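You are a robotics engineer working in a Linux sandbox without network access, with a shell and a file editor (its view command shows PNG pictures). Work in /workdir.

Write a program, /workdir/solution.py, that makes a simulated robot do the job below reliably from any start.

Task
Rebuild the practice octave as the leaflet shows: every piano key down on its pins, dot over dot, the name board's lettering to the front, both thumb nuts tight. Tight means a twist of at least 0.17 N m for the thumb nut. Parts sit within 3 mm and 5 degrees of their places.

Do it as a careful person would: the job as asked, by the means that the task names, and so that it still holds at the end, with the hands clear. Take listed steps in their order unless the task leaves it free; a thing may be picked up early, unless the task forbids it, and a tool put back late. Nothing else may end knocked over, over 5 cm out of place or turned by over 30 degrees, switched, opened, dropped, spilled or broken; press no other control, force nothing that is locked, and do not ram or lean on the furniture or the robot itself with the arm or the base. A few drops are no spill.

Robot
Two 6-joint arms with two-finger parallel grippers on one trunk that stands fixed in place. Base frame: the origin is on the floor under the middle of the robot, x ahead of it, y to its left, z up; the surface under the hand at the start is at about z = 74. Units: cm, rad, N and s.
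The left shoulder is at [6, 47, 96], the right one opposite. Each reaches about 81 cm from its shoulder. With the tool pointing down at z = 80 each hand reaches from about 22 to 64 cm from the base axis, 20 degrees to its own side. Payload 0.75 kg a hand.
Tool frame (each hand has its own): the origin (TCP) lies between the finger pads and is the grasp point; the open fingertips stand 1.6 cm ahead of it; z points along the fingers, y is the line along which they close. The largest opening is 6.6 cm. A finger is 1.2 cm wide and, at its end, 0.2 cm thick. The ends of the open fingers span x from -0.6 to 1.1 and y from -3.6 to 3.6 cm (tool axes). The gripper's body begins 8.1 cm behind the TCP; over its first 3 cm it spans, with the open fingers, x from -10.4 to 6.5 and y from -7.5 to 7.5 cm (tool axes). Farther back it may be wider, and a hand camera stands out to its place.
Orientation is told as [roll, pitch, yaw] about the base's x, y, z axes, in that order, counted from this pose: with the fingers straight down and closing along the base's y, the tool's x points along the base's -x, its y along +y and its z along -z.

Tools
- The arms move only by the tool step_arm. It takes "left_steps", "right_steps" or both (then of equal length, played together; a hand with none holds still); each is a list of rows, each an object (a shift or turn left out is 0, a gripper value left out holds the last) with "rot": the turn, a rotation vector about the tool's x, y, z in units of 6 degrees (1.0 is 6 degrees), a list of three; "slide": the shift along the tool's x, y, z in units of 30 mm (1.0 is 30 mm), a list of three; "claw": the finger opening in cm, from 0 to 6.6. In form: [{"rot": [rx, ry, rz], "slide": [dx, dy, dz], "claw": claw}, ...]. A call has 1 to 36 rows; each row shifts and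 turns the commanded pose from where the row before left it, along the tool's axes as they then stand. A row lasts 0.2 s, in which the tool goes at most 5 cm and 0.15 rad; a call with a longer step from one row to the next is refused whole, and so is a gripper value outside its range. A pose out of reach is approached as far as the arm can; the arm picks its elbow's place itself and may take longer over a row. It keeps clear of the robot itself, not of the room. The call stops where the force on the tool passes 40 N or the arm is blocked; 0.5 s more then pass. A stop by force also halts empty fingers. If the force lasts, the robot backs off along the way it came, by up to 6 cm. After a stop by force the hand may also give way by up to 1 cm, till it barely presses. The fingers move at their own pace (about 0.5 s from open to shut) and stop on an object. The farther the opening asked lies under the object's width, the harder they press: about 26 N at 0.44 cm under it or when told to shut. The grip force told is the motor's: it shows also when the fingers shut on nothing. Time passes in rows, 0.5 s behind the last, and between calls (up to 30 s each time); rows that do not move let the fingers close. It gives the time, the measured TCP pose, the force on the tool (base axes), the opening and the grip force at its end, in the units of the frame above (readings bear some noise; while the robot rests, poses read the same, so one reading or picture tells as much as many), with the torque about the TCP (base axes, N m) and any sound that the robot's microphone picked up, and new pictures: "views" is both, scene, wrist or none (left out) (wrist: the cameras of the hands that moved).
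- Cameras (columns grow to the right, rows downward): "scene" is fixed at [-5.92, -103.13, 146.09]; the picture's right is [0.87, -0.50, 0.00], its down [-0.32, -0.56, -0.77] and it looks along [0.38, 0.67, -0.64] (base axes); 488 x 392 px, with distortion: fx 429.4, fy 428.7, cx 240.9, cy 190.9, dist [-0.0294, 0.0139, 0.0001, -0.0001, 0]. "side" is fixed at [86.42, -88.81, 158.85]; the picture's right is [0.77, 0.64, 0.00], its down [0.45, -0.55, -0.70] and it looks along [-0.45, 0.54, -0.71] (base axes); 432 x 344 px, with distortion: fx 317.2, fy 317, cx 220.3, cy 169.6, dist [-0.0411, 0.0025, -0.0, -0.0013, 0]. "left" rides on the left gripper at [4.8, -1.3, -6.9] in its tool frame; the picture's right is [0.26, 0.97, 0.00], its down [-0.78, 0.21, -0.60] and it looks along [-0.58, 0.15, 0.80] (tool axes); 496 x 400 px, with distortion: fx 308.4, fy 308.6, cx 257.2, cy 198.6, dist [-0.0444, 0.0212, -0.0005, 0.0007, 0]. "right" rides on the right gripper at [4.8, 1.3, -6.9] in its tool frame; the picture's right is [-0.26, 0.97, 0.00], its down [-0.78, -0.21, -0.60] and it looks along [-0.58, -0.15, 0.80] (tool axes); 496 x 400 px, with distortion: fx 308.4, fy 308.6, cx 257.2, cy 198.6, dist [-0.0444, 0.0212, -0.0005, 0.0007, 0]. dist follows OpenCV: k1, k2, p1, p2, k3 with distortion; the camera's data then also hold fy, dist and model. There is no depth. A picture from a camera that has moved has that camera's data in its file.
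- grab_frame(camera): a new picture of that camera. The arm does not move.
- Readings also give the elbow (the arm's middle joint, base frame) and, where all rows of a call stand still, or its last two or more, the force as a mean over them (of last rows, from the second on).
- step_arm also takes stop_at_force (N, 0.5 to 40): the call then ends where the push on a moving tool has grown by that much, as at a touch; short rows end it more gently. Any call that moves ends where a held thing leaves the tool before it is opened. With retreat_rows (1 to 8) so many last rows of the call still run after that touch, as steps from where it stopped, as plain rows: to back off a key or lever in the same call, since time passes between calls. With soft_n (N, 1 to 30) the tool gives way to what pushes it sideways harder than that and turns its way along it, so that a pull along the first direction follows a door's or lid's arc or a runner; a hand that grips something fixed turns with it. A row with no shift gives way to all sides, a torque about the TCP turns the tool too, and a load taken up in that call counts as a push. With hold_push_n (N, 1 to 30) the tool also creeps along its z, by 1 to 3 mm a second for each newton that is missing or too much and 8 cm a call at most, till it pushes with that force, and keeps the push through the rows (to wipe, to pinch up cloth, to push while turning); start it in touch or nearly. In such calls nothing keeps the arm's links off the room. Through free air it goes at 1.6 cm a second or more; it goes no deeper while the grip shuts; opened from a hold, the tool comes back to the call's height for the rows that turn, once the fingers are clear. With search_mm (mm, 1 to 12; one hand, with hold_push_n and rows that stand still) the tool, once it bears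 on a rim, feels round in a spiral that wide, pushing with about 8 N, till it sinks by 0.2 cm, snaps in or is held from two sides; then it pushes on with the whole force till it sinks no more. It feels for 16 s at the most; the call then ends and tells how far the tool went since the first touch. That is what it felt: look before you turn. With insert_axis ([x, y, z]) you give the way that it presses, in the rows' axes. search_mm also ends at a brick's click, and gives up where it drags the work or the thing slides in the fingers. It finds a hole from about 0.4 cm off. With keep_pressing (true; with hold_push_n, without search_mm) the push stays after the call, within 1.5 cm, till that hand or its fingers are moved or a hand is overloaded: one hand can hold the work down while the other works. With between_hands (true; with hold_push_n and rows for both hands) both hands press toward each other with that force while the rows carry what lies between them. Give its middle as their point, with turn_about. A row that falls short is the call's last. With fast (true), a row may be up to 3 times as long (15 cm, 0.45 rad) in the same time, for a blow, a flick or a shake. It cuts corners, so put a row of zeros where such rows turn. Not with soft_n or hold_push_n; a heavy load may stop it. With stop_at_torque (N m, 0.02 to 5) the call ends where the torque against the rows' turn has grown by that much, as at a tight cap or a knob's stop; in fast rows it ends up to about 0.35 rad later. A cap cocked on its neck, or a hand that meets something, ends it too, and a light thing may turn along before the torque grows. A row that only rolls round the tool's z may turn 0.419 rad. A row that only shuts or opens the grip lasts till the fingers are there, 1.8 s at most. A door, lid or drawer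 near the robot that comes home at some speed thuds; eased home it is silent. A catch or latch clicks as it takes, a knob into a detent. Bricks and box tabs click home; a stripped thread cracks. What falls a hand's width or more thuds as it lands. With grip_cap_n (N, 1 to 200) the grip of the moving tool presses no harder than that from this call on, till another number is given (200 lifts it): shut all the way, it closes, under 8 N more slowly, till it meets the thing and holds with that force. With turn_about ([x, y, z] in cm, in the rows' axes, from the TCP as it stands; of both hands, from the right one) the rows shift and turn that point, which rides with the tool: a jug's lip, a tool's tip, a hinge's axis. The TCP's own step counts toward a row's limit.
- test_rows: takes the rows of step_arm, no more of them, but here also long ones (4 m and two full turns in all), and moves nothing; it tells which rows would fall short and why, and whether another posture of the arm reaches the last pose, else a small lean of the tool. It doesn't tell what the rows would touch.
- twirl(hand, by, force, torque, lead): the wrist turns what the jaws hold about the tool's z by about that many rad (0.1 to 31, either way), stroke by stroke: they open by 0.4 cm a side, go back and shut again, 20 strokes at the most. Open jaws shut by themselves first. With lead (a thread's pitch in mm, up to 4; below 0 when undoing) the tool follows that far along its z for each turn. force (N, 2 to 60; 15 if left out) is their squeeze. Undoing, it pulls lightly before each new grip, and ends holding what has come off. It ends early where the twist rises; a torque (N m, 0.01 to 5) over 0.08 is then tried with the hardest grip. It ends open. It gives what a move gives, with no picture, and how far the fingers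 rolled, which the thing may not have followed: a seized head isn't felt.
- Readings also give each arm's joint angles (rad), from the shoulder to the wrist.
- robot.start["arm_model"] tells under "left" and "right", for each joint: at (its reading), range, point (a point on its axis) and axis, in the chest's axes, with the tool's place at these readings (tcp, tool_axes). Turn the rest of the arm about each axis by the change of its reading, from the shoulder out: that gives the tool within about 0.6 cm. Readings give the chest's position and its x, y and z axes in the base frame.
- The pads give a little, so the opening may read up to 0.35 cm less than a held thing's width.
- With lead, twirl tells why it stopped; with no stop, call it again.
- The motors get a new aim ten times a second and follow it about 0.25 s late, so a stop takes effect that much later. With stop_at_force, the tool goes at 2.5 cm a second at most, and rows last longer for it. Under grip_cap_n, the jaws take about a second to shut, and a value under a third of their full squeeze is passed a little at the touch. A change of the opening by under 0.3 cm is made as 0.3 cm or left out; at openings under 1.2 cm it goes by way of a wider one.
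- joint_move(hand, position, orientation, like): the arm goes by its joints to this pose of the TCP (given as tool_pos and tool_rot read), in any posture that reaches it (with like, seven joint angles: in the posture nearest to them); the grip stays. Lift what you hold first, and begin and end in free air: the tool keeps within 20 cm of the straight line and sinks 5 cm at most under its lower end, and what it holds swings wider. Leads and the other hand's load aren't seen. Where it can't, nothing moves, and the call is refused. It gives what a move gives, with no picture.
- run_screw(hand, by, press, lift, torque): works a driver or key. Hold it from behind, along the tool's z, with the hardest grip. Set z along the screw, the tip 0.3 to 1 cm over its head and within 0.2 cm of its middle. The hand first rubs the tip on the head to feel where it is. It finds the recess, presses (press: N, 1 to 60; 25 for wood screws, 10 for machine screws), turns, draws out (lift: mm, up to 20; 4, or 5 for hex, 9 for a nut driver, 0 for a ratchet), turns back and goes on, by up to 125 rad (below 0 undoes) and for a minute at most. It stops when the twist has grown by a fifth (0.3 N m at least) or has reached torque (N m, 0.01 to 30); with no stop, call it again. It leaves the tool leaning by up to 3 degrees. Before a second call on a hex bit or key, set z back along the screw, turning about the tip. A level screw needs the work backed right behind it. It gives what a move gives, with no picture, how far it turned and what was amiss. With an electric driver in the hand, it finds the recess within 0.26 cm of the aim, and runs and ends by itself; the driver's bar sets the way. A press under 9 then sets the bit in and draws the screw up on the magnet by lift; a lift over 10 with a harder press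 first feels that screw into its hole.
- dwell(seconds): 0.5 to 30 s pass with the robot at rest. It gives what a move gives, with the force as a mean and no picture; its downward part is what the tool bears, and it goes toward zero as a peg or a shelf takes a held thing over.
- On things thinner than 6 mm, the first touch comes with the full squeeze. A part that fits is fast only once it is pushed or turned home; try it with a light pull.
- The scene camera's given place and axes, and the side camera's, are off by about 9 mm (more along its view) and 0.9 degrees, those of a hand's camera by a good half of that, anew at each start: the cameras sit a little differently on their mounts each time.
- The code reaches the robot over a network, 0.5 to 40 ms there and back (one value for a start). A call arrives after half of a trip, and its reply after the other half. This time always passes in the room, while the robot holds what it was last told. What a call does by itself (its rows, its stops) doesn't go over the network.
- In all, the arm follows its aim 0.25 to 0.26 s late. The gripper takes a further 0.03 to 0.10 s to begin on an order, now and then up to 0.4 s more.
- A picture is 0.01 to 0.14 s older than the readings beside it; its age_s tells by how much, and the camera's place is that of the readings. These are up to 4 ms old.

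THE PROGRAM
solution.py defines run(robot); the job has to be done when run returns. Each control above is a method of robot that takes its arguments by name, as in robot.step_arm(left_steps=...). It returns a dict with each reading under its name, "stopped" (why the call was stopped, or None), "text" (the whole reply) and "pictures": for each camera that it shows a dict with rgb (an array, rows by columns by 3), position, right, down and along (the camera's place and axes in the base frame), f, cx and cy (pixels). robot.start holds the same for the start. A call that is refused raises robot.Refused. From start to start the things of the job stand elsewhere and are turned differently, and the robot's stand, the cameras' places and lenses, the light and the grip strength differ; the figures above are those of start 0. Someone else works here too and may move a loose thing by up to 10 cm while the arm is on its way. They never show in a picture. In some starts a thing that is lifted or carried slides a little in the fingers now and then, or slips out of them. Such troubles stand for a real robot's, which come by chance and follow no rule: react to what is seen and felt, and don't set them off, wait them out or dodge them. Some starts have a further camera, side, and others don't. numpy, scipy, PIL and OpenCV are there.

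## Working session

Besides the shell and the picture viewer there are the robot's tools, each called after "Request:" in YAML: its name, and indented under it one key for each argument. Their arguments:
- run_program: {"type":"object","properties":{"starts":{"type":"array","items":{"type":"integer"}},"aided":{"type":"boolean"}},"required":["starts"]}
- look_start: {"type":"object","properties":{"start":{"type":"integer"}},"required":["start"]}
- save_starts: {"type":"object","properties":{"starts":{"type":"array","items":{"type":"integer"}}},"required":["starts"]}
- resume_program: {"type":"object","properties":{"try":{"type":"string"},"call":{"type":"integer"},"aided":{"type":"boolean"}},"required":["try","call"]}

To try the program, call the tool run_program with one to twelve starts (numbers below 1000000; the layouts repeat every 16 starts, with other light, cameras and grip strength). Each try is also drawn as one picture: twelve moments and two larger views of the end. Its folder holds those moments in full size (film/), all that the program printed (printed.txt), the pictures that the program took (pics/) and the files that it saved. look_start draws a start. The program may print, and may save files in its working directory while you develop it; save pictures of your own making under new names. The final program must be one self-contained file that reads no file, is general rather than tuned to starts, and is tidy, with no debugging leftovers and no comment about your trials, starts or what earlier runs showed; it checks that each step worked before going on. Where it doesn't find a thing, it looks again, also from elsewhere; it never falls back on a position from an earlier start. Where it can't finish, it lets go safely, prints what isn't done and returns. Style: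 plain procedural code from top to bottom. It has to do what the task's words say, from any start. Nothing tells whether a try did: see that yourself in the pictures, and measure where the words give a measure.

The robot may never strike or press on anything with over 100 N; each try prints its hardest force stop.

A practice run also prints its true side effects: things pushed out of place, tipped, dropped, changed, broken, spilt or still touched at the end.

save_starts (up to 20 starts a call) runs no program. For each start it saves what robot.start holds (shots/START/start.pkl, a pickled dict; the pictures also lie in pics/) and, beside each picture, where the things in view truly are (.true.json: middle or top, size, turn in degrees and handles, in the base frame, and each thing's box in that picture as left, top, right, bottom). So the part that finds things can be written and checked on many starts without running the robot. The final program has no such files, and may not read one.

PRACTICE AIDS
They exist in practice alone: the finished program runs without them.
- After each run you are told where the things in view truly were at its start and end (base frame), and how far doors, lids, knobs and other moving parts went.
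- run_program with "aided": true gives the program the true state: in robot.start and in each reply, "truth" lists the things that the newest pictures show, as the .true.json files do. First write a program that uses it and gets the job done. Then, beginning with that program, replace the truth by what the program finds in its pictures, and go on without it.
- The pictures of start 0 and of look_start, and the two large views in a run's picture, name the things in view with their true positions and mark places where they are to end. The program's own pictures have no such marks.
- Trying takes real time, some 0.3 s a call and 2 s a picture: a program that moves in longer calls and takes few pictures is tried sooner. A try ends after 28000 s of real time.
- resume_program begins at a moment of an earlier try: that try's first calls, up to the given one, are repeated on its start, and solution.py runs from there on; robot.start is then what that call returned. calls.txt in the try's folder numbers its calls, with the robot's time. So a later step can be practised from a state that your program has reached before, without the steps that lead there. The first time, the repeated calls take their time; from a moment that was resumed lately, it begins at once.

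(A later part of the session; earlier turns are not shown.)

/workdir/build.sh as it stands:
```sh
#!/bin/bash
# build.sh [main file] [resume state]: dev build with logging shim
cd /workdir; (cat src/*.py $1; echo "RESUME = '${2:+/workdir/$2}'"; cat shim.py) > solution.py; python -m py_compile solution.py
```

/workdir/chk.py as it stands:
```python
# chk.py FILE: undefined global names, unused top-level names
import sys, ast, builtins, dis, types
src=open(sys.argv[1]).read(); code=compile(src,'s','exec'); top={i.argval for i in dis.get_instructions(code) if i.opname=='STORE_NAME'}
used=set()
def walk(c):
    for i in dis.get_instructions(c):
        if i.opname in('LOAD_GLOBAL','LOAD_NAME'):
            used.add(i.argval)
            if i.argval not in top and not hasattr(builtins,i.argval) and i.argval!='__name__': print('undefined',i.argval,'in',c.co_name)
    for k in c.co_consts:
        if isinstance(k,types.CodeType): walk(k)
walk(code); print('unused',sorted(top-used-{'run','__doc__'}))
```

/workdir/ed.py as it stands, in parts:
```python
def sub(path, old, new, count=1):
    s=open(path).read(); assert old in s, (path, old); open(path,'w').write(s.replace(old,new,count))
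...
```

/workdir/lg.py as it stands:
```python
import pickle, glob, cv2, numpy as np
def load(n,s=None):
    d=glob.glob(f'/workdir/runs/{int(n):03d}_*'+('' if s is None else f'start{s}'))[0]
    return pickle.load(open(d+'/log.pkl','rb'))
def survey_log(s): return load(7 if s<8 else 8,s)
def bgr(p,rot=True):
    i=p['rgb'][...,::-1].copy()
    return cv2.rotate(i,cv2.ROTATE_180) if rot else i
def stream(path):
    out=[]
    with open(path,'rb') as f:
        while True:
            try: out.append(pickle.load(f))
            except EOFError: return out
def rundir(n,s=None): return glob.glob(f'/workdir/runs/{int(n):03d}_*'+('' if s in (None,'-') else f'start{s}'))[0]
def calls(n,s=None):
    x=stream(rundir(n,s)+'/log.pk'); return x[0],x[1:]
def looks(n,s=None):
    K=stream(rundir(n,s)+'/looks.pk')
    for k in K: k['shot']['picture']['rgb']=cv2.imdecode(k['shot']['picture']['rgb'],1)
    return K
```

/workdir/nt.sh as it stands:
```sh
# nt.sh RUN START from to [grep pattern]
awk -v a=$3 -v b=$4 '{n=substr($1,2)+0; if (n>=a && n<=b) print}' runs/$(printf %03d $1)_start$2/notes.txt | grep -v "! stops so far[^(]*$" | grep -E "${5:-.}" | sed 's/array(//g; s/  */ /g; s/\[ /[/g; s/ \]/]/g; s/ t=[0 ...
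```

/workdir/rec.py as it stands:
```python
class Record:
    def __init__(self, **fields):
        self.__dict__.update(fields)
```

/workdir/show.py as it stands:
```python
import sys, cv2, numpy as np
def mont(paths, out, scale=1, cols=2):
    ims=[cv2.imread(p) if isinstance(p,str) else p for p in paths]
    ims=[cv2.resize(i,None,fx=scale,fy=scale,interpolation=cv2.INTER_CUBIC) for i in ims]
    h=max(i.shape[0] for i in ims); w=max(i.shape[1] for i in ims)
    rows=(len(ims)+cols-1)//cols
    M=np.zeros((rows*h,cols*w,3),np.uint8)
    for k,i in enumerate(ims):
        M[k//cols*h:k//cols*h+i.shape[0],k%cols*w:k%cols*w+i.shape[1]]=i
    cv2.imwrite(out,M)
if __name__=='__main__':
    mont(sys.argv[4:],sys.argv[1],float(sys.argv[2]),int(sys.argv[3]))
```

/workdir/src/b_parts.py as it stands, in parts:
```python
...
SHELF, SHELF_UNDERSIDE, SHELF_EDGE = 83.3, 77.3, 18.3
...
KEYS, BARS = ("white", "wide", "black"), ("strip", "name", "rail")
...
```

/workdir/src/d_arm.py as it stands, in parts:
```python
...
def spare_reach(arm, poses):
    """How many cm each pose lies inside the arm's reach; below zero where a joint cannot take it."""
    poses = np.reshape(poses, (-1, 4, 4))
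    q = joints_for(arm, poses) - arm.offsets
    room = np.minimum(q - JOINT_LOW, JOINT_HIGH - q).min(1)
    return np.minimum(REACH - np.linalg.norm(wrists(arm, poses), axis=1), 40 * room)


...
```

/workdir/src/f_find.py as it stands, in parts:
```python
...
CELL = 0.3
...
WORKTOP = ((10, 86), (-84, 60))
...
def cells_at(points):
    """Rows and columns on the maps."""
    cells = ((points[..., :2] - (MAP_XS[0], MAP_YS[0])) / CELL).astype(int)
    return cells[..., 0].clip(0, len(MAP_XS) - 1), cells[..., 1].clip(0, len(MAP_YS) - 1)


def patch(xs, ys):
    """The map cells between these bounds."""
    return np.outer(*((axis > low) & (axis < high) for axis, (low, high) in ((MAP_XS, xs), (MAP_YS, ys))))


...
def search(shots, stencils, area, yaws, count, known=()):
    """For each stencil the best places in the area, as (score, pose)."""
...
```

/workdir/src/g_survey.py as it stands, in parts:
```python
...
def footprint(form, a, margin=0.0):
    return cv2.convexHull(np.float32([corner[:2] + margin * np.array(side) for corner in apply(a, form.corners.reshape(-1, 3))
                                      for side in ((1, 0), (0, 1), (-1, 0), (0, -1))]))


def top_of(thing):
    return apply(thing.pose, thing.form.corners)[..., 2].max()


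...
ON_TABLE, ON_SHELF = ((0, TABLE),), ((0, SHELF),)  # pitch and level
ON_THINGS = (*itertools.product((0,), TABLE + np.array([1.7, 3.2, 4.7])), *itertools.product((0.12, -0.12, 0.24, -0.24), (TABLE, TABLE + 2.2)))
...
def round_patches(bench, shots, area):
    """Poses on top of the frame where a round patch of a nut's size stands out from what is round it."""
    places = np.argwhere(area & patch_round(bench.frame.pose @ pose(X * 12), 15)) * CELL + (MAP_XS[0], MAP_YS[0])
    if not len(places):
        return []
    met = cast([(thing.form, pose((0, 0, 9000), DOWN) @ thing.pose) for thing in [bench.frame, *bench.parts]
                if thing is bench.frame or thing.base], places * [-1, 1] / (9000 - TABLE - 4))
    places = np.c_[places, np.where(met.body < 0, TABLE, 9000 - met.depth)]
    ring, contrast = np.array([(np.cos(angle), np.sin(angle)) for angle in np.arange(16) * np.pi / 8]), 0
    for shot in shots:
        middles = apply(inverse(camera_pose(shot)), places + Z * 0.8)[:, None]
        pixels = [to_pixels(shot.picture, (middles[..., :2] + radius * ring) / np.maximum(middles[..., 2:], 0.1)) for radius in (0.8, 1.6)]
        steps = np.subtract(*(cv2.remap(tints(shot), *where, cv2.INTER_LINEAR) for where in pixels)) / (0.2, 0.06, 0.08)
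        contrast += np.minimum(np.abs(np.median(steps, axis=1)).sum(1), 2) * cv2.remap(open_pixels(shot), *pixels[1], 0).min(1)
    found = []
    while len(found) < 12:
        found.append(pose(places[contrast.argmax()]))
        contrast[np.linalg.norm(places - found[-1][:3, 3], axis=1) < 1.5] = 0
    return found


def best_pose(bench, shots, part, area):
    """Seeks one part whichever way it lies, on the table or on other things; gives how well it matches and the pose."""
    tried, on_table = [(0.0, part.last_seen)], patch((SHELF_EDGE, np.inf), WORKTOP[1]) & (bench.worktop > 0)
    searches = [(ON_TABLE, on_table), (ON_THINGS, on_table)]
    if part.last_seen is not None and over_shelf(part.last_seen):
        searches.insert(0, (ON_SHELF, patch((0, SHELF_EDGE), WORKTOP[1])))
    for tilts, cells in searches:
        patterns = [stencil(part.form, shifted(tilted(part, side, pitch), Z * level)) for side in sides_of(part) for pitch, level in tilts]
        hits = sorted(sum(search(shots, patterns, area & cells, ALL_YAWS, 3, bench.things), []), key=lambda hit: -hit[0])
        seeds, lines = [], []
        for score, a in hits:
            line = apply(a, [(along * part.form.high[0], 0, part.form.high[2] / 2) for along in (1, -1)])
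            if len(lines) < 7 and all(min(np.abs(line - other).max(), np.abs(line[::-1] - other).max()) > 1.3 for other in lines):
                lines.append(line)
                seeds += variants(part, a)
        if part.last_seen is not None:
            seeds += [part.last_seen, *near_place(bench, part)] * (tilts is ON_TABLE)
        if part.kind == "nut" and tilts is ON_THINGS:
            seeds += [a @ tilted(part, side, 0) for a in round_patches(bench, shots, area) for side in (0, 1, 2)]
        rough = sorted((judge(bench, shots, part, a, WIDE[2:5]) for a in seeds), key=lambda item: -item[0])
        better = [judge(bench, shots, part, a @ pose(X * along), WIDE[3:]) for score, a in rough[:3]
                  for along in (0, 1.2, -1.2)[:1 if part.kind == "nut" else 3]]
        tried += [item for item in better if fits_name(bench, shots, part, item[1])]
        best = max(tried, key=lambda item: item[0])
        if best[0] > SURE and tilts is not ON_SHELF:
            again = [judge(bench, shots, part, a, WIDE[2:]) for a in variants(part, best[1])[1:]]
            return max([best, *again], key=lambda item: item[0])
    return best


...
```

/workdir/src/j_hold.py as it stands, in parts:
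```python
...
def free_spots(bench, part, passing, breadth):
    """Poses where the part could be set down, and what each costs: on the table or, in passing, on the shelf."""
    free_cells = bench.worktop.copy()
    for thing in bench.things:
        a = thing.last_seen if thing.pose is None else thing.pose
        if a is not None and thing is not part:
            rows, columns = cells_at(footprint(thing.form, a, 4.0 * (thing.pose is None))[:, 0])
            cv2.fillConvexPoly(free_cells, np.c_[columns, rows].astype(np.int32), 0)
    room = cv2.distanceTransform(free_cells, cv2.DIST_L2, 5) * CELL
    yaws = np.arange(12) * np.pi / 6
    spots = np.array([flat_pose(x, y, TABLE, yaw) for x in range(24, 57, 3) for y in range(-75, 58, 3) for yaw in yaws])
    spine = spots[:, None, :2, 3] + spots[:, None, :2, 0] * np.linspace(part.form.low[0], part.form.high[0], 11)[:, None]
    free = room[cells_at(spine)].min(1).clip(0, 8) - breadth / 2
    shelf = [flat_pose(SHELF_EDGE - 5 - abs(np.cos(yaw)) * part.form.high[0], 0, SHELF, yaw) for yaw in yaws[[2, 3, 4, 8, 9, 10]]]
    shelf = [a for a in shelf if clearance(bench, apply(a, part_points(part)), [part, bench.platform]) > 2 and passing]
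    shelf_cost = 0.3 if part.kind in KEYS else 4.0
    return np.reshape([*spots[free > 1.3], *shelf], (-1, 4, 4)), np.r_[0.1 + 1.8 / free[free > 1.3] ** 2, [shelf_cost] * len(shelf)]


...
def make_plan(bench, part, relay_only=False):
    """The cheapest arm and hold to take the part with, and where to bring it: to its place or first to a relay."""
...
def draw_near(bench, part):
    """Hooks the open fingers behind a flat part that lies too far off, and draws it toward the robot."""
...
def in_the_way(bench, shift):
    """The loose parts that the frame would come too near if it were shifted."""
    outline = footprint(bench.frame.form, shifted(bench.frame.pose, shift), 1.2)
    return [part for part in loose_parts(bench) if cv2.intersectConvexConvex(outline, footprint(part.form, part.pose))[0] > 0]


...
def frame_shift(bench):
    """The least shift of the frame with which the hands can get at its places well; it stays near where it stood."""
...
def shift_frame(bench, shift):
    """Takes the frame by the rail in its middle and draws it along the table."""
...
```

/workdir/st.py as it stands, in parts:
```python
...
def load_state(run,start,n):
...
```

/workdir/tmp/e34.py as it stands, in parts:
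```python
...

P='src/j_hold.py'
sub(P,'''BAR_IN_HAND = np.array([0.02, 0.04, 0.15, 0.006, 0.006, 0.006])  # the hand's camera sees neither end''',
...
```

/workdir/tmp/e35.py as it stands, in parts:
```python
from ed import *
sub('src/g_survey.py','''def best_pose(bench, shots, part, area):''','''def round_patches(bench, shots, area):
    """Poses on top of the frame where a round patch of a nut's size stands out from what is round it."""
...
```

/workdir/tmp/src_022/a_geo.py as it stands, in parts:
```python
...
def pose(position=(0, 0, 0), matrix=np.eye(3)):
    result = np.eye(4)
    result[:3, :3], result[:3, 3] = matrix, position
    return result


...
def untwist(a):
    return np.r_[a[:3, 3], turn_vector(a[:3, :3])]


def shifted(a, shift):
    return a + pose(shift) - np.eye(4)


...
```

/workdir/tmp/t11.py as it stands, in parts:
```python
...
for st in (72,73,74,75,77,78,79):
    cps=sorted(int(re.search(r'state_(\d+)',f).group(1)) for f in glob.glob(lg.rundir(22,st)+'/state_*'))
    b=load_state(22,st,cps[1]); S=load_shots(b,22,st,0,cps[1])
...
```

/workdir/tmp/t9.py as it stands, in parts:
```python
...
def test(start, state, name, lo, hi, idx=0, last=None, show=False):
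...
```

View /workdir/tmp/a.png

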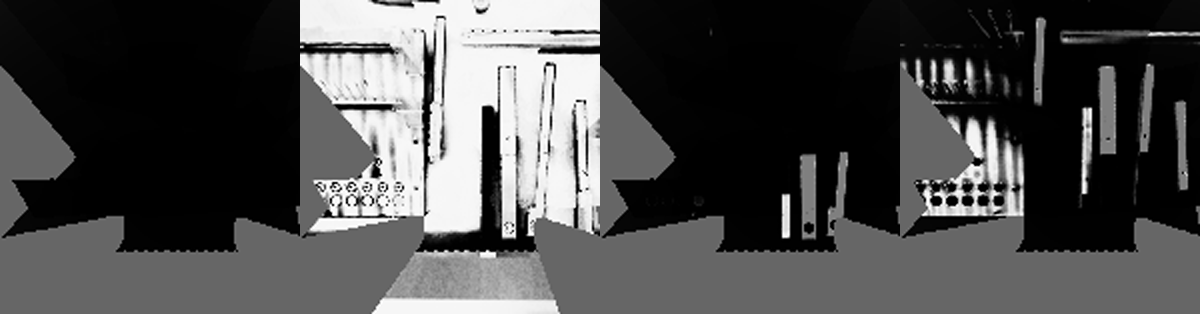

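```bash
cd /workdir && cat > tmp/e36.py <<'E'
from ed import *
sub('src/g_survey.py','''def top_of(thing):''','''def uncovered(bench, outlines):
    """The map cells of the table that lie outside these footprints."""
    cells = bench.worktop.copy()
    for outline in outlines:
        rows, columns = cells_at(outline[:, 0])
        cv2.fillConvexPoly(cells, np.c_[columns, rows].astype(np.int32), 0)
    return cells


def top_of(thing):''')
sub('src/g_survey.py','''    tried, on_table = [(0.0, part.last_seen)], patch((SHELF_EDGE, np.inf), WORKTOP[1]) & (bench.worktop > 0)
    searches = [(ON_TABLE, on_table), (ON_THINGS, on_table)]
''','''    tried, outlines = [(0.0, part.last_seen)], [footprint(thing.form, thing.pose) for thing in bench.things if thing.pose is not None]
    searches = [(ON_TABLE, uncovered(bench, outlines) > 0), (ON_THINGS, patch((SHELF_EDGE, np.inf), WORKTOP[1]) & (bench.worktop > 0))]
''')
sub('src/j_hold.py','''    free_cells = bench.worktop.copy()
    for thing in bench.things:
        a = thing.last_seen if thing.pose is None else thing.pose
        if a is not None and thing is not part:
            rows, columns = cells_at(footprint(thing.form, a, 4.0 * (thing.pose is None))[:, 0])
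            cv2.fillConvexPoly(free_cells, np.c_[columns, rows].astype(np.int32), 0)
    room = cv2.distanceTransform(free_cells, cv2.DIST_L2, 5) * CELL
''','''    outlines = [footprint(thing.form, thing.last_seen, 4.0) if thing.pose is None else footprint(thing.form, thing.pose)
                for thing in bench.things if thing is not part and not (thing.pose is None and thing.last_seen is None)]
    room = cv2.distanceTransform(uncovered(bench, outlines), cv2.DIST_L2, 5) * CELL
''')
E
python - < tmp/e36.py; cat > tmp/t10.py <<'E'
exec(open('tmp/t9.py').read().split("if __name__")[0])
b,S,p=test(79,95,'red key',96,106)
test(74,750,'thumb nut',751,761)
E
python - < tmp/t10.py; cat t_plan.py | head -40; ls tmp/layouts.pkl; sed -n 1,50p mock.py
```

```text
79 106 red key 5 last [ 33.4 -37.2  74. ] -> 0.51 [ 26.   -38.45  74.  ] [0.   0.01 1.  ] 10
   adopted (array([ 26.  , -38.46,  74.  ]), array([-0.,  0.,  1.]), False, False)
   plan ('right', 0.0, 0, 0) 0
74 761 thumb nut 5 last [ 54.  -39.1  79. ] -> 0.52 [ 54.22 -40.12  75.11] [ 0. -1. -0.] 7
   adopted (array([ 54.24, -40.09,  75.2 ]), array([-0.06, -1.  ,  0.  ]), False, False)
   plan ('right', np.float64(2.531478411234654), np.float64(0.22952551085884632), 0.55) 0
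from dev import *
class Stop(Exception): pass
import dev
def mw(*a): raise Stop
dev.make_way=mw
N=[]
dev.note=lambda *a: N.append(a)
for st in eval(sys.argv[1]):
    s,bench,shots=pickle.load(open(f'tmp/loc{st}.pkl','rb')); t=time.time()
    bench.backdrop=find_backdrop(shots)
    for a in bench.arms: a.trim=np.eye(4)
    out=[]
    new=make_parts()
    for p,q in zip(bench.parts,new): q.pose=p.pose
    f=bench.frame.pose; bench.frame=make_part('frame','fixed',frame_solids()); bench.frame.pose=f; bench.platform=make_platform()
    bench.parts=new; bench.things=[bench.frame,bench.platform,*new]
    for kind in ("black", "cheek", "nut"):
        alike = [part for part in bench.parts if part.kind == kind]
        for part, a in zip(alike, sorted((part.pose for part in alike), key=lambda a: -a[1, 3])): part.pose = a
    bench.home=f; bench.doubt=None; sh=frame_shift(bench); out.append(f'{time.time()-t:.0f}s way{len(in_the_way(bench,sh))}')
    try: sh.any() and shift_frame(bench,sh)
    except Stop: bench.frame.pose=shifted(f,sh); out.append(str(N[-1][1:]))
    for p in bench.parts:
        if p.pose is None: out.append(p.kind+':-'); continue
        if p.kind=='name' and p.pose[1,0]<0: p.pose=p.pose@flat_pose(0,0,0,np.pi)
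        pl=make_plan(bench,p)
        if pl is None:
            try: draw_near(bench,p)
            except (Stop,Setback) as e: out.append(repr(e)+str(N[-1][2:]))
        if pl is None or pl.hold.roll: out.append(f'roll{pl and pl.hold.roll}')
        if p.kind not in KEYS or pl is None: out.append(f'{p.kind[:2]}:'+(f'NONE{untwist(p.pose)[[0,1,5]].round(1)}' if pl is None else f"{pl.arm.side[0]}{'' if pl.relay is None else '^' if pl.relay[2,3]>80 else '*'}{pl.cost:.1f}"))
        p.pose=bench.frame.pose@p.place; p.base=bench.frame
    print(st,round(time.time()-t),' '.join(out))
tmp/layouts.pkl
# mock.py LAYOUT SEED "events" [file] : my own rough stand-in for the robot (kinematic; only falls are simulated), to catch slips in the code. Output in runs/900_start<SEED>
# events: dict(fitted=N parts already on the frame, drop={grasp no: calls later}, slide={grasp no: (calls later, along, pitch)}, put={part no: pose}, fall={part no: pose})
import sys, os, runpy, mujoco
from dev import *
from lg import calls
layout, seed = int(sys.argv[1]), int(sys.argv[2]); EV = eval(sys.argv[3]) if len(sys.argv) > 3 else {}
rng = np.random.default_rng(seed)
def render(bodies, pic, up):
    H, W = 400, 496; f = pic['f']
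    u, v = (np.arange(W) - pic['cx']) / f, (np.arange(H) - pic['cy']) / pic['fy']
    depth = np.full((H, W), 999., np.float32); img = np.zeros((H, W, 3), np.float32) + (150, 160, 130)
    for form, a in bodies:
        C = apply(a, form.corners); P = form.planes @ inverse(a)
        for c, p, paint in zip(C, P, form.paint):
            if c[:, 2].max() < 0.1: continue
            if c[:, 2].min() < 0.1: i0, i1, j0, j1 = 0, H, 0, W
            else:
                o = c[:, :2] / c[:, 2:]; j0, j1 = np.searchsorted(u, (o[:, 0].min(), o[:, 0].max())); i0, i1 = np.searchsorted(v, (o[:, 1].min(), o[:, 1].max()))
            if i0 >= i1 or j0 >= j1: continue
            p = np.unique(p, axis=0).astype(np.float32)
            s = p[:, 0, None, None] * u[None, None, j0:j1].astype(np.float32) + p[:, 1, None, None] * v[None, i0:i1, None].astype(np.float32) + p[:, 2, None, None]
            d = -p[:, 3, None, None] / np.where(np.abs(s) < 1e-9, 1e-9, s)
            e = np.where(s < 0, d, -np.inf); en = e.max(0)
            hit = (en > 0) & (en < np.where(s >= 0, d, np.inf).min(0)) & (en < depth[i0:i1, j0:j1])
            if not hit.any(): continue
            L = LOG_PAINTS[paint]; col = np.exp(L - (0.29 * (1 - np.clip(p[:, :3] @ up, 0, 1)) * (L.mean() - 3.3))[:, None]) - 15
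            depth[i0:i1, j0:j1][hit] = en[hit]; img[i0:i1, j0:j1][hit] = col[e[:, hit].argmax(0)]
    return np.clip(cv2.GaussianBlur(img, (0, 0), 0.8) + rng.normal(0, 2, img.shape), 0, 255).astype(np.uint8)
def fall(part, others, velocity=np.zeros(6)):
    assets, k = [], [0]
    def geoms(t, a):
        out = ''
        for s in t.solids:
            if np.ptp(s.points[:, 2]) < 0.1: continue
            pts = s.points.copy()
            if t.kind != 'fixed': pts[:, 2] = np.where(np.abs(pts[:, 2] - SHADE) < 1e-6, 0, pts[:, 2])
            k[0] += 1; assets.append(f'<mesh name="m{k[0]}" vertex="{" ".join(map(str, (apply(a, pts) / 100).ravel()))}"/>'); out += f'<geom type="mesh" mesh="m{k[0]}" density="600" friction=".5 .003 .0001"/>'
        return out
    world = ''.join(geoms(t, t.pose) for t in others if norm(t.pose[:2, 3] - part.pose[:2, 3]) < 50 or t.kind == 'fixed')
    q = Rotation.from_matrix(part.pose[:3, :3]).as_quat()[[3, 0, 1, 2]]
    body = f'<body pos="{" ".join(map(str, part.pose[:3, 3] / 100))}" quat="{" ".join(map(str, q))}"><freejoint/>{geoms(part, np.eye(4))}</body>'
    m = mujoco.MjModel.from_xml_string(f'<mujoco><option timestep=".0005"/><default><geom solref=".003 1"/></default><asset>{"".join(assets)}</asset><worldbody><geom type="plane" size="3 3 1" pos="0 0 .74" friction=".5 .003 .0001"/>{world}{body}</worldbody></mujoco>')
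    d = mujoco.MjData(m); d.qvel[:] = velocity
    mujoco.mj_step(m, d, 4000)
    part.pose = pose(d.qpos[:3] * 100, Rotation.from_quat(d.qpos[3:][[1, 2, 3, 0]]).as_matrix())
def inside(t, pts):
    own = apply(inverse(t.pose), pts); P = t.form.planes
    return (P[..., :3] @ own.T + P[..., 3:]).max(1).min(0)
class Mock:
    class Refused(Exception): pass
```

```bash
cd /workdir && cat shim.py | head -70; sed -n 50,140p mock.py; ls -d runs/0{18,19,20,21,22}_* | sed 's/runs.//' | tr '\n' ' '
```

```text
import pickle as _pickle, traceback as _tb, time as _time, os as _os, sys as _sys
_sys.path.insert(0, '/workdir')
from rec import Record
np.set_printoptions(precision=3, suppress=True, linewidth=200)
_notes = open('notes.txt', 'w'); _L = None
def note(*a):
    print(f'[{_L.n} t={_L.t:.0f}]', *[round(float(x), 2) if isinstance(x, (float, np.floating)) else x for x in a], file=_notes, flush=True)
class _Log:
    def __init__(s, robot):
        s.r = robot; s.start = robot.start; s.Refused = robot.Refused; s.log = []; s.tag = ''; s.bench = None; s.n = 0; s.t = 0; s.looks = []; s.out = open('log.pk', 'wb')
        _pickle.dump(robot.start, s.out)
    def __getattr__(s, name):
        f = getattr(s.r, name)
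        def g(**k):
            t = _time.time(); r = f(**k); s.t = r.get('time_s', s.t); s.n += 1
            _pickle.dump(dict(n=s.n, name=name, args=k, r={**r, 'pictures': {}}, tag=s.tag, real=(t, _time.time())), s.out); s.out.flush()
            extra = [l for l in r['text'].split('\n') if not l.startswith(('left_', 'right_', 'chest', 'time_s', 'left joints', 'right joints', 'truth', 'stops so far'))]
            if extra: note('   !', *extra)
            return r
        return g
def _thing(t): return dict(pose=t.pose, grip=getattr(t, 'grip', None), held=t.holder.side if t.holder else None, fitted=t.base is not None, place=t.place)
def _keep(bench, shot, before, spreads):
    d = dict(vars(shot)); d['arm'] = {k: v for k, v in vars(shot.arm).items() if k != 'held'}; d.pop('fingers')
    p = dict(d['picture']); p['rgb'] = cv2.imencode('.jpg', p['rgb'], [cv2.IMWRITE_JPEG_QUALITY, 97, cv2.IMWRITE_JPEG_SAMPLING_FACTOR, cv2.IMWRITE_JPEG_SAMPLING_FACTOR_444])[1]; d['picture'] = p
    with open('looks.pk', 'ab') as f:
        _pickle.dump(dict(n=shot.n, shot=d, before=before, spreads={bench.things.index(t): v for t, v in spreads.items() if t in bench.things},
                          things=[_thing(t) for t in bench.things], truth=bench.reply.get('truth')), f)
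_refine, _snap, _pending = refine, snap, []
def _flush(bench):
    for shot, before in _pending: _keep(bench, shot, before, {})
    _pending.clear()
def snap(bench, arm):
    shot = _snap(bench, arm); shot.n = _L.n
    _pending.append((shot, [(t.pose, getattr(t, 'grip', None)) for t in bench.things]))
    return shot
_play = play
def play(bench, *a, **k):
    _flush(bench); _L.bench = bench
    return _play(bench, *a, **k)
def checkpoint(bench):
    state = dict(n=_L.n, things=[dict(fitted=t.base is not None, **{k: v for k, v in vars(t).items() if k not in ('form', 'holder', 'base', 'holds', 'solids') and k not in KINDS['nut']}) for t in bench.things],
                 arms=[{k: v for k, v in vars(a).items() if k not in ('held',)} for a in bench.arms], held=[bench.things.index(a.held) if a.held else None for a in bench.arms],
                 backdrop=bench.backdrop.astype(np.float16), worktop=getattr(bench, 'worktop', None), home=getattr(bench, 'home', None), upset=bench.upset)
    _pickle.dump(state, open(f'state_{_L.n}.pkl', 'wb')); note('checkpoint', __import__('resource').getrusage(0).ru_maxrss // 1024, 'MB')
if RESUME:
    def set_up(robot):
        state = _pickle.load(open(RESUME, 'rb')); _L.n = state['n']
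        bench = Record(robot=robot, arms=[Record(**a, held=None) for a in state['arms']], parts=make_parts(), frame=make_part("frame", "fixed", frame_solids()),
                       platform=make_platform(), backdrop=state['backdrop'].astype(float), worktop=state.get('worktop', np.ones(state['backdrop'].shape, np.uint8)), doubt=None, least_match=0.15, upset=state.get('upset', False))
        bench.things = [bench.frame, bench.platform, *bench.parts]
        for t, d in zip(bench.things, state['things']):
            d.pop('place'); t.base = bench.frame if d.pop('fitted') else None
            vars(t).update(d); t.done = d.get('done', t.base is not None)
        bench.home = state.get('home', bench.frame.pose)
        for a, n in zip(bench.arms, state['held']):
            if n is not None: a.held = bench.things[n]; a.held.holder = a
        read_arms(bench, robot.start)
        return bench
    survey = complete_survey = lambda bench: True
    _near = bring_frame_near
    bring_frame_near = lambda bench: any(p.base for p in bench.parts) or _near(bench)
_run = run
def run(robot):
    global _L
    _L = _Log(robot)
    try: _run(_L)
    except Exception: _tb.print_exc(); note(_tb.format_exc())
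    if _pending: _flush(_L.bench)
    class Refused(Exception): pass
    def __init__(s):
        s.start = calls(18, 33)[0]; s.t = 0; s.n = 0; s.grasps = 0; s.due = None
        home, poses = pickle.load(open('/workdir/tmp/layouts.pkl', 'rb'))[layout]
        s.parts = make_parts(); s.frame = make_part('frame', 'fixed', frame_solids()); s.frame.pose = shifted(home, EV.get('shift', (0, 0, 0))); s.platform = make_platform()
        for n, (p, o) in enumerate(zip(s.parts, poses)):
            p.pose = o; p.h = None
            if p.kind == 'name': p.form = shape(p.solids + [box((x, x + .15), (.5, .515), (1.6, 2.3), 'brass') for x in np.arange(-4, 4, .45)])
            if n < EV.get('fitted', 0): p.pose, p.base = s.frame.pose @ p.place, s.frame
        s.things = [s.frame, s.platform, *s.parts]
        for n, a in EV.get('put', {}).items(): s.parts[n].pose = a
        s.scenery = [(shape([box((0, 90), (-95, 70), (70, 74), 'table'), box((80, 81), (-35, 5), (74, 104), 'white')]), np.eye(4))]
        s.arms = {}
        for side in ('left', 'right'):
            a = make_arm(s.start, side); r = s.start[side + '_tool_rot']; a.read = hand_pose(s.start[side + '_tool_pos'], r[2], r[1], r[0]); a.q = joints_for(a, a.read)[0]
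            a.aim = tool_poses(a, a.q - sag(a.q[None]))[0]; a.off = rng.normal(0, 1, 6) * OFFSET_SPREAD * .8; a.opening = 6.6; a.force = np.zeros(3); a.moment = np.zeros(3); a.pic = s.start['pictures'][side]
            a.told = inverse(a.read) @ campose(a.pic); a.mount = a.told @ twist(rng.normal(0, 1, 6) * np.repeat([.25, .006], 3)); a.pose = tool_poses(a, a.q[None] + a.off)[0]; s.arms[side] = a
        s.warned = set()
    def say(s, *a): print(f'   <mock {s.n}>', *a, flush=True)
    def truth(s): return [dict(name=p.name, pose=p.pose) for p in s.parts]
    def reply(s, stopped=None, shoot=()):
        r = {'stopped': stopped, 'text': stopped or 'time_s', 'time_s': s.t, 'pictures': {}, 'truth': s.truth()}
        for side, a in s.arms.items():
            read = tool_poses(a, a.q[None])[0]
            r.update({side + '_tool_pos': read[:3, 3].round(2), side + '_tool_rot': Rotation.from_matrix(read[:3, :3] @ DOWN).as_euler('xyz').round(3), side + '_grip_width': a.opening, side + '_contact_force': a.force, side + '_moment': a.moment})
            if side in shoot:
                told, cam = read @ a.told, a.pose @ a.mount; pic = dict(a.pic, position=told[:3, 3], right=told[:3, 0], down=told[:3, 1], along=told[:3, 2], dist=np.zeros(5))
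                bodies = [(t.form, t.pose) for t in s.things if in_view(t.form, inverse(cam) @ t.pose)] + s.scenery + [(shape(finger_solids(b.opening)), b.pose) for b in s.arms.values()]
                pic['rgb'] = render([(f, inverse(cam) @ b) for f, b in bodies], pic, cam[2, :3]); r['pictures'][side] = pic
        return r
    def seat(s, p):
        for q in s.parts:
            if q.kind == p.kind and (q.name == p.name):
                for yaw in (0, np.pi)[:1 + (p.kind in ('strip', 'rail', 'name'))]:
                    place = q.place @ flat_pose(0, 0, 0, yaw); e = gap(s.frame.pose @ place, p.pose)
                    if norm(e[:2]) < .3 and e[2] < p.entry - .4 and (p.kind == 'nut' and abs(p.pose[2, 2]) > .99 or norm(e[3:]) < .06): return place
    def release(s, a, velocity=np.zeros(6)):
        p, a.held = a.held, None
        if p is s.frame or any(b.held is p for b in s.arms.values()): return
        place = s.seat(p)
        if place is not None:
            p.base, p.at = s.frame, place; p.h = (THREAD_START if p.h is None else p.h) if p.kind == 'nut' else None
            p.pose = s.frame.pose @ shifted(place, Z * (p.h or 0))
        else:
            before = p.pose; p.base = p.h = None; fall(p, [t for t in s.things if t is not p], velocity); e = gap(before, p.pose)
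            if norm(e[:3]) > .5 or norm(e[3:]) > .1: s.say(p.name, 'fell', e, 'up', p.pose[2, :3])
    def claw(s, a, w):
        if a.held and w > a.opening + .1: s.release(a)
        if a.held: return
        if w < a.opening:
            ys = np.arange(-a.opening / 2, a.opening / 2, .02); pts = apply(a.pose, np.array([(x, y, z) for x, z in ((.3, 1.45), (0, 1.45), (.6, 1.45), (.3, 1.0)) for y in ys]))
            for t in [*s.parts, s.frame]:
                hit = (inside(t, pts) < 0).reshape(4, -1).any(0)
                if hit.any() and np.ptp(ys[hit]) > w:
                    grip = inverse(a.pose) @ t.pose
                    if t is not s.frame and not (t.kind == 'nut' and t.base):
                        normal = max((sg * grip[:3, k] for k in range(3) for sg in (1, -1)), key=lambda n: n[1])
                        if t.kind == 'nut' and abs(grip[1, 2]) < .7: normal = Y - grip[:3, 2] * grip[1, 2]; normal /= norm(normal)
                        grip = pose(Z * 1.3, turn(np.cross(normal, Y))) @ pose(-Z * 1.3 - Y * ys[hit].mean()) @ grip; t.pose = a.pose @ grip
                        hit = (inside(t, pts) < 0).reshape(4, -1).any(0)
                    a.held, a.grip, a.opening = t, grip, np.ptp(ys[hit]) - .07; s.grasps += t is not s.frame
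                    if s.grasps in EV.get('drop', {}): s.due = (s.n + EV['drop'][s.grasps], a, None)
                    if s.grasps in EV.get('slide', {}): s.due = (s.n + EV['slide'][s.grasps][0], a, EV['slide'][s.grasps][1:])
                    return
        a.opening = w
    def step_arm(s, left_steps=(), right_steps=(), views=None, stop_at_torque=None):
        s.n += 1; s.t += .7; side = 'left' if left_steps else 'right'; a = s.arms[side]; rows = left_steps or right_steps; stopped = None
        assert 0 < len(rows) <= 36
        for k, row in enumerate(rows):
            slide, rot = np.array(row.get('slide', (0, 0, 0))) * 3., np.array(row.get('rot', (0, 0, 0))) * np.radians(6)
            if norm(slide) > 5 or norm(rot) > .15 or not 0 <= row.get('claw', 1) <= 6.6: raise s.Refused('row too long')
            s.t += .2; a.aim = a.aim @ twist(np.r_[slide, rot]); q = joints_for(a, a.aim)[0]; q += sag(q[None])[0]
            if (q < JOINT_LOW - .1).any() or (q > JOINT_HIGH + .14).any(): s.say('joint limit', side, q)
            band = FRICTION + .63 * np.abs(sag(q[None])[0]) * (np.arange(6) == 1); before = a.pose
            a.q = np.clip(a.q, q - band, q + band); a.pose = tool_poses(a, a.q[None] + a.off)[0]; p = a.held; a.moment = np.zeros(3)
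            if p is s.frame:
                p.pose = shifted(p.pose, (a.pose - before)[:3, 3] * [1, 1, 0])
            elif p:
                p.pose = a.pose @ a.grip; place = s.seat(p) if p.kind == 'nut' else None
                if place is not None:
                    p.h = np.clip((THREAD_START if p.h is None else p.h) - untwist(inverse(before) @ a.pose)[5] * .1 / 2 / np.pi, 0, THREAD_START)
                    if p.h == 0:
                        a.moment = Z * .35
                        if stop_at_torque: stopped = 'torque'; a.aim = tool_poses(a, a.q[None])[0]; break
            if 'claw' in row: s.claw(a, row['claw'])
            if s.due and s.due[1] is a and a.held and s.n >= s.due[0] and k >= len(rows) // 2:
                if s.due[2] is None: s.say('DROP', a.held.name, a.held.pose[:3, 3]); s.release(a, np.r_[(a.pose - before)[:3, 3] / 20, rng.normal(0, EV.get('spin', 1), 3)]); a.opening = 0.
                else: s.say('SLIDE', a.held.name); a.grip = slid(a.grip, *s.due[2]); a.held.pose = a.pose @ a.grip
                s.due = None
            pts = apply(a.pose, hand_points(a.opening)); load = a.held and a.held is not s.frame and apply(a.held.pose, part_points(a.held))
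            for t in s.things:
018_start32 018_start33 018_start34 018_start35 018_start36 018_start37 018_start38 018_start39 019_start32 019_start33 019_start34 019_start35 019_start36 019_start37 019_start38 019_start39 020_start40 020_start41 020_start42 020_start44 020_start45 020_start46 021_start50 021_start53 021_start56 021_start59 022_start72 022_start73 022_start74 022_start75 022_start76 022_start77 022_start78 022_start79 
```

```bash
cd /workdir && cat > t_plan.py <<'E'
# plan feasibility on the 16 layouts: python t_plan.py "range(16)"
from st import *
import dev, lg, re
class Stop(Exception): pass
def mw(*a): raise Stop
dev.make_way=mw
N=[]
dev.note=lambda *a: N.append(a)
LAY=pickle.load(open('tmp/layouts.pkl','rb'))
for L in eval(sys.argv[1]):
    run,st=(19,32+L) if L<8 else (22,64+L)
    cps=sorted(int(re.search(r'state_(\d+)',f).group(1)) for f in glob.glob(lg.rundir(run,st)+'/state_*'))
    old=pickle.load(open(f'{lg.rundir(run,st)}/state_{[c for c in cps if c][0]}.pkl','rb'))
    bench=load_state(22,72,38); t=time.time()
    if old['backdrop'].shape==bench.backdrop.shape: bench.backdrop=old['backdrop'].astype(float)
    else: print('no backdrop')
    for a in bench.arms: a.trim=np.eye(4); a.offsets=np.zeros(6)
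    f,poses=LAY[L]; bench.frame.pose=bench.home=f; out=[]
    for p,a in zip(bench.parts,poses): p.pose=a; p.base=None
    sh=frame_shift(bench); out.append(f'{time.time()-t:.0f}s way{len(in_the_way(bench,sh))}')
    try: sh.any() and shift_frame(bench,sh)
    except Stop: bench.frame.pose=shifted(f,sh); out.append(str(sh[:2]))
    for p in bench.parts:
        try: pl=make_plan(bench,p)
        except Setback as e: out.append(repr(e)); continue
        if pl is None:
            try: draw_near(bench,p)
            except (Stop,Setback) as e: out.append(repr(e)+str([round(float(np.ravel(x)[0]),1) for x in N[-1][3:]]))
        if pl is not None and pl.hold.roll: out.append(f'roll{pl and pl.hold.roll}')
        if pl is None: out.append(f'{p.kind[:2]}:NONE{untwist(p.pose)[[0,1,5]].round(1)}')
        else:
            sp=spare_reach(pl.arm,p.pose@pl.hold.tool)[0]; sf=9 if pl.place is None else spare_reach(pl.arm,shifted(bench.frame.pose@pl.place,Z*p.entry)@pl.hold.tool)[0]
            if p.kind not in KEYS or min(sp,sf)<1.5: out.append(f"{p.kind[:2]}:{pl.arm.side[0]}{'' if pl.relay is None else '^' if pl.relay[2,3]>80 else '*'}{pl.cost:.1f}"+(f'(p{sp:.1f})' if sp<1.5 else '')+(f'(f{sf:.1f})' if sf<1.5 else ''))
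        p.pose=bench.frame.pose@p.place; p.base=bench.frame
    print(L,round(time.time()-t),' '.join(out),flush=True)
E
(python t_plan.py "range(8)" > tmp/p1.txt 2>&1 &  python t_plan.py "range(8,16)" > tmp/p2.txt 2>&1; wait); cat tmp/p1.txt tmp/p2.txt
```

```text
0 11 6s way0 [1.5 0. ] ch:r0.0 ch:r0.0 roll0.15 st:r*4.3 na:l*2.6 ra:r0.0 nu:r0.0 nu:r0.0
1 12 6s way0 [-2. -1.] roll-0.7 ch:l*9.3(p0.8) ch:r0.0 st:l1.4 na:l*1.7 Stop()[5.0, 2.5, 0.3] ra:NONE[ 66.1 -16.   -1.4] nu:r0.0 nu:r0.0
2 11 6s way0 [-2. -1.] roll0.15 ch:r*2.6 ch:l*3.4 roll0.3 st:l*4.4 na:l*1.7 ra:r0.0 nu:r0.0 nu:r0.0
3 12 6s way1 [-1. -2.] ch:r0.3 ch:r2.7(p1.0) st:l*3.0 na:l*2.9 ra:r0.0 nu:r*2.0 nu:r0.0
4 12 5s way0 [-1.5  1. ] ch:l*3.2 ch:r2.3(p1.1) st:l0.0 roll-0.45 na:l*5.7 ra:r0.3 nu:r*2.4 nu:r*2.2
5 13 6s way0 [-2.5 -1. ] roll0.15 ch:r*3.2 roll0.6 ch:r*6.2 st:l1.4 roll-0.45 na:l*5.2 ra:r0.0 nu:r*2.6 nu:r*1.6
6 11 6s way0 [-2. -1.] ch:r0.4 roll-0.45 ch:r*5.0 st:l1.4 na:l*3.0 ra:r0.0 nu:r0.0 nu:r0.0
7 11 5s way0 [-2.5 -1. ] ch:r*2.5 roll-0.3 ch:r*3.8 st:l1.4 roll-0.15 na:l*3.0 ra:r0.0 nu:r0.0 nu:r0.5
8 13 6s way0 [-1.5 -2. ] roll0.3 ch:r*5.2 ch:r1.9(p0.5) st:l1.4 na:l*2.3 ra:r0.5 nu:r0.0 nu:r*1.6
9 12 6s way0 [-2.5 -1. ] ch:r0.3 ch:r*3.4 st:l1.4 roll0.15 na:l*3.8 ra:r0.0 nu:r*2.3 nu:r0.0
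10 11 6s way0 [-1.5 -2. ] ch:l*3.2 ch:l*3.7 st:l1.4 na:l*2.5 ra:r0.0 nu:r0.0 nu:r*1.7
11 11 5s way0 roll0.15 ch:r*3.5 ch:r0.0 st:l*1.4 na:l*1.8 ra:r0.6 nu:r0.0 nu:r*1.9
12 16 7s way1 [1.5 0. ] ch:l*3.1 ch:r1.9 st:l0.0 na:l1.6(p0.9) ra:r0.0 nu:r*3.1 nu:r*1.5
13 16 7s way0 [-3.  2.] bl:r2.3(p1.0) ch:r*3.2 roll-0.45 ch:l*7.2 st:l0.4 roll0.15 na:l*3.7 Stop()[6.0, 1.2, 0.3] ra:NONE[ 74.7 -41.1  -1.6] nu:r^7.6 nu:r*1.6
14 13 6s way0 [-3.5  0. ] ch:r*2.8 roll0.7 ch:r*8.0 roll0.3 st:l*6.7 roll0.15 na:l*4.7 ra:r0.0 nu:r0.0 nu:r*1.5
15 10 6s way0 [2. 0.] ch:r0.0 ch:r0.0 st:l0.9 na:l*3.2 ra:r0.0 nu:r0.0 nu:r0.0
```

```bash
cd /workdir && sed -n 140,175p mock.py; cat mk.sh; ./build.sh main.py; python chk.py solution.py | grep -v _L; time bash mk.sh "10 1 dict(fitted=18,shift=(-1.5,-2,0),put={18:flat_pose(48,-50,75.45,1)@pose(matrix=turn(X*np.pi)),19:flat_pose(52,-38,75.235,2.5)@pose(matrix=turn(X*np.pi/2))})" "3 2 dict(fitted=17,shift=(-1,-2,0),drop={2:3,4:4},spin=8)"
```

```text
            for t in s.things:
                if t is not a.held and (s.n, t.name) not in s.warned and (t.kind == 'fixed' or norm(t.pose[:3, 3] - a.pose[:3, 3]) < 32):
                    d = inside(t, pts).min(); dl = inside(t, load).min() if a.held and a.held is not s.frame and s.seat(a.held) is None else 0
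                    if d < -.05 and t.kind == 'rail' and not t.base and a.opening > 6: t.pose = shifted(t.pose, (a.pose - before)[:3, 3] * [1, 1, 0]); continue
                    if t.kind in KEYS and t.base and a.held and a.held.kind == 'strip' or t.kind in KEYS and t.base and s.parts[15].base and norm(a.pose[:3, 3] - s.parts[15].pose[:3, 3]) < 5: continue
                    if min(d, dl) < -.2: s.warned.add((s.n, t.name)); s.say('hit', t.name, round(d, 2), round(dl, 2))
            if pts[:, 2].min() < TABLE - .15: s.say('hit table', pts[:, 2].min())
        return s.reply(stopped, [side] if views else [])
robot = Mock()
for n, a in EV.get('fall', {}).items():
    p = robot.parts[n]; p.pose = a; p.base = None; fall(p, [t for t in robot.things if t is not p], np.r_[0, 0, 0, rng.normal(0, EV.get('spin', 1), 3)]); robot.say(p.name, 'lies at', p.pose[:3, 3], 'up', p.pose[2, :3])
if __name__ == '__main__':
    out = f'/workdir/runs/900_start{seed}'; os.system(f'rm -rf {out}; mkdir -p {out}'); os.chdir(out); t = time.time()
    G = runpy.run_path(sys.argv[4] if len(sys.argv) > 4 else '/workdir/solution.py'); G = G['run'].__globals__
    if EV.get('fitted'):
        make = G['make_parts']; cal = G['calibrate']
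        def calibrate(bench):
            on = [p for p in robot.parts if p.base]; things = robot.things; robot.things = [t for t in things if t not in on]
            shots = cal(bench); robot.things = things
            for p in bench.parts[:EV['fitted']]: p.base, p.done, p.pose = bench.frame, True, bench.frame.pose @ p.place
            return shots
        G['calibrate'] = calibrate
    G['run'](robot)
    print('mock: placed', sum(p.base is not None for p in robot.parts), 'nuts', [p.h for p in robot.parts[-2:]], 'calls', robot.n, 'real', round(time.time() - t))
# mk.sh "LAYOUT SEED events" ... : mock runs, two at a time
cd /workdir; for j in "$@"; do echo "$j"; done | xargs -P2 -I{} -d'\n' bash -c 'read l s e <<< "{}"; OMP_NUM_THREADS=1 timeout 1500 python mock.py $l $s "${e:-dict()}" $FILE > tmp/m$s.txt 2>&1'
for j in "$@"; do read l s e <<< "$j"; echo "== $l $s: $(grep -v '^[0-9]*$' tmp/m$s.txt | uniq | tail -n ${N:-8} | cut -c1-${W:-130})"; done
unused ['_os', '_refine']
== 10 1: Setback: the thumb nut is not where it was.
   <mock 68> thumb nut fell [-0.086 -0.034 -0.333  0.476 -0.212  0.411] up [-0.  0.  1.]
Setback: the thumb nut does not get tight.
Not done: thumb nut.
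mock: placed 19 nuts [None, np.float64(0.0)] calls 1514 real 379
== 3 2:    <mock 73> thumb nut fell [-0.419 -6.096 -7.978 -0.001  0.     2.98 ] up [-0.  0.  1.]
Setback: the thumb nut slipped out of the hand.
   <mock 110> DROP thumb nut [46.457 -6.452 81.338]
   <mock 110> hit thumb nut -0.48 0
   <mock 111> hit thumb nut -0.48 0
Setback: the thumb nut slipped out of the hand.
The octave is rebuilt and both thumb nuts are tight.
mock: placed 20 nuts [np.float64(0.0), np.float64(0.0)] calls 266 real 70
real	6m19.106s
user	6m49.399s
sys	0m32.644s
```

```bash
cd /workdir && head -24 tmp/m1.txt | cut -c1-150; ./nt.sh 900 1 38 135 'sought|SETBACK|==|set down|inspect|nut |sight|turned' | head -50
```

```text
Setback: the thumb nut is not where it was.
   <mock 68> thumb nut fell [-0.086 -0.034 -0.333  0.476 -0.212  0.411] up [-0.  0.  1.]
Setback: the thumb nut does not get tight.
Setback: the thumb nut does not get tight.
Setback: the thumb nut does not get tight.
Setback: the thumb nut does not get tight.
Setback: the thumb nut does not get tight.
Setback: the thumb nut does not get tight.
Setback: the thumb nut does not get tight.
Setback: the thumb nut does not get tight.
Setback: the thumb nut does not get tight.
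Setback: the thumb nut does not get tight.
Setback: the thumb nut does not get tight.
Setback: the thumb nut does not get tight.
Not done: thumb nut.
mock: placed 19 nuts [None, np.float64(0.0)] calls 1514 real 379
[38] == thumb nut right 0.0 0 0 False
[41] sight thumb nut right 0.21 0.21 99.0 [0.38 0.408 -0. 0. -0. -0.002] [-0.146 0.081 -0.17 0. -0.003 0.001]
[43] sight thumb nut right 0.18 0.18 116.0 [0.123 0.134 -0. 0. 0. 0.001] [-0.021 0.019 -0.048 -0. -0. -0.]
[43] SETBACK the thumb nut is not where it was
[54] sought thumb nut True 0.73 [51.908 -38.097 75.272 0.614 1.851 1.859]
[54] == thumb nut right 2.59 0.4 0 False
[56] sight thumb nut right 0.81 0.85 89.0 [-0.297 -0.19 0. 0. -0. 0.001] [-0.084 0.134 0.093 -0.006 0.001 0.001]
[58] sight thumb nut right 0.83 0.87 115.0 [0.095 0.076 -0. -0. -0. -0.002] [-0.067 0.046 0.188 -0.004 -0. 0.002]
[62] inspect 0.82 0.83 109.0 0.0 0.0 [-0.004 -0.038 0.04 -0. 0. -0.] [0. 0. 0. 0. 0. 0.]
[64] inspect 0.81 0.84 100.0 0.83 101.0 [0. -0.006 0.005 -0. 0. -0.] [0.037 0.073 0.045 -0.001 0.001 -0.]
[67] set down [-0.006 0.013 -0.003 0. -0. 0.] 0.0
[79] sought thumb nut True 0.69 [50.668 -39.378 74.055 -0.028 0.008 -1.403]
[79] == thumb nut right 0.0 0 0 False
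[81] sight thumb nut right 0.79 0.83 101.0 [-0.02 -0.089 0. -0. 0. 0.007] [-0.049 0.035 -0.09 -0.002 -0.003 -0.001]
[83] sight thumb nut right 0.82 0.84 120.0 [0.015 -0.072 0. -0. 0. 0.017] [-0.131 0.053 0.035 0. -0.002 -0.001]
[87] inspect 0.81 0.82 125.0 0.0 0.0 [-0.017 0.004 0.028 -0. 0. 0.] [0.115 0.025 -0.262 -0.001 -0.001 -0.001]
[89] inspect 0.8 0.81 122.0 0.85 461.0 [-0.004 0.005 0.002 -0. -0. 0.] [-0.008 -0.052 0.028 -0. -0. 0.]
[91] inspect 0.8 0.8 126.0 0.86 438.0 [-0.004 0.005 0.001 -0. 0. 0.] [-0.012 -0.057 0.021 -0.001 -0. 0.001]
[93] inspect 0.8 0.79 125.0 0.87 431.0 [-0. 0.006 -0.004 -0. -0. 0.] [-0.02 -0.058 0.023 -0.001 0.001 0.001]
[94] turned 2.31 [0.074 0.112 0.398] [0. 0. 0.] [0. 0. 0.]
[97] nut [-0.002 0.002 0.602 -0.001 -0. -0.] 0.84 0.86 136.0 0.83 [0.021 0.01 0.051 0.002 -0. -0.]
[100] turned 2.31 [0.09 0.153 0.603] [0. 0. 0.] [0. 0. 0.]
[103] nut [-0.001 0.002 0.531 -0.001 -0.001 -0.] 0.84 0.87 135.0 0.82 [0.029 0.009 0.045 0.001 -0. -0.]
[106] turned 2.31 [0.005 0.018 0.531] [0. 0. 0.] [0. 0. 0.]
[109] nut [-0.001 0.001 0.46 -0. 0. -0.] 0.84 0.87 135.0 0.83 [0.023 0.013 0.046 0.002 -0. -0.]
[112] turned 2.31 [-0.018 0.037 0.46] [0. 0. 0.] [0. 0. 0.]
[115] nut [-0.004 0.002 0.384 0. 0. 0.] 0.83 0.86 135.0 0.84 [0.018 0.006 0.042 0.002 0. -0.001]
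[118] turned 2.31 [-0.012 0.02 0.384] [0. 0. 0.] [0. 0. 0.]
[121] nut [-0.002 0.002 0.309 -0. -0.001 0.] 0.84 0.87 135.0 0.83 [0.025 0.007 0.044 0.001 0. 0.]
[124] turned 2.31 [0.041 0.028 0.309] [0. 0. 0.] [0. 0. 0.]
[127] nut [0.001 0. 0.244 -0.001 0.001 0.] 0.83 0.86 135.0 0.83 [0.031 0.008 0.043 0.001 -0.001 0.]
[130] turned 2.31 [-0.044 0.028 0.244] [0. 0. 0.] [0. 0. 0.]
[133] nut [0.002 -0. 0.172 -0. 0. -0.] 0.83 0.85 135.0 0.82 [0.029 0.002 0.044 0.002 -0.001 -0.]
```

```bash
cd /workdir && ./nt.sh 22 74 770 790 | cut -c1-140 | head -20; sed -n '774,778p' runs/022_start74/calls.txt | cut -c1-120; ./build.sh main.py runs/022_start74/state_776.pkl; cat build.sh
```

```text
[771] inspect 0.42 0.32 50.0 0.3 245.0 [-0.002 -0.005 -0.054 0. 0. -0.] [-0.056 -0.045 -0.116 0. 0.001 -0.002]
[774] set down [0.107 -0.017 0.072 -0.003 -0.006 -0.002] -0.4
[776] checkpoint
[786] sought thumb nut True 0.59 [54.49 -42.723 73.821 -0.12 0.004 -3.045]
[786] == thumb nut right 0.0 0 0 False
[788] sight thumb nut right 0.48 0.4 93.0 [-0.062 -0.006 -0. 0. -0. 0.001] [0.003 0.109 -0.161 -0.001 -0. 0.]
[790] sight thumb nut right 0.41 0.39 121.0 [0.077 0.034 0. 0. -0. 0.007] [0.001 -0.088 0.137 -0. -0. 0.]
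774 1538.8 s step_arm
775 1539.7 s step_arm
776 1541.4 s step_arm
777 1544.1 s step_arm
778 1544.8 s step_arm
#!/bin/bash
# build.sh [main file] [resume state]: dev build with logging shim
cd /workdir; (cat src/*.py $1; echo "RESUME = '${2:+/workdir/$2}'"; cat shim.py) > solution.py; python -m py_compile solution.py
```

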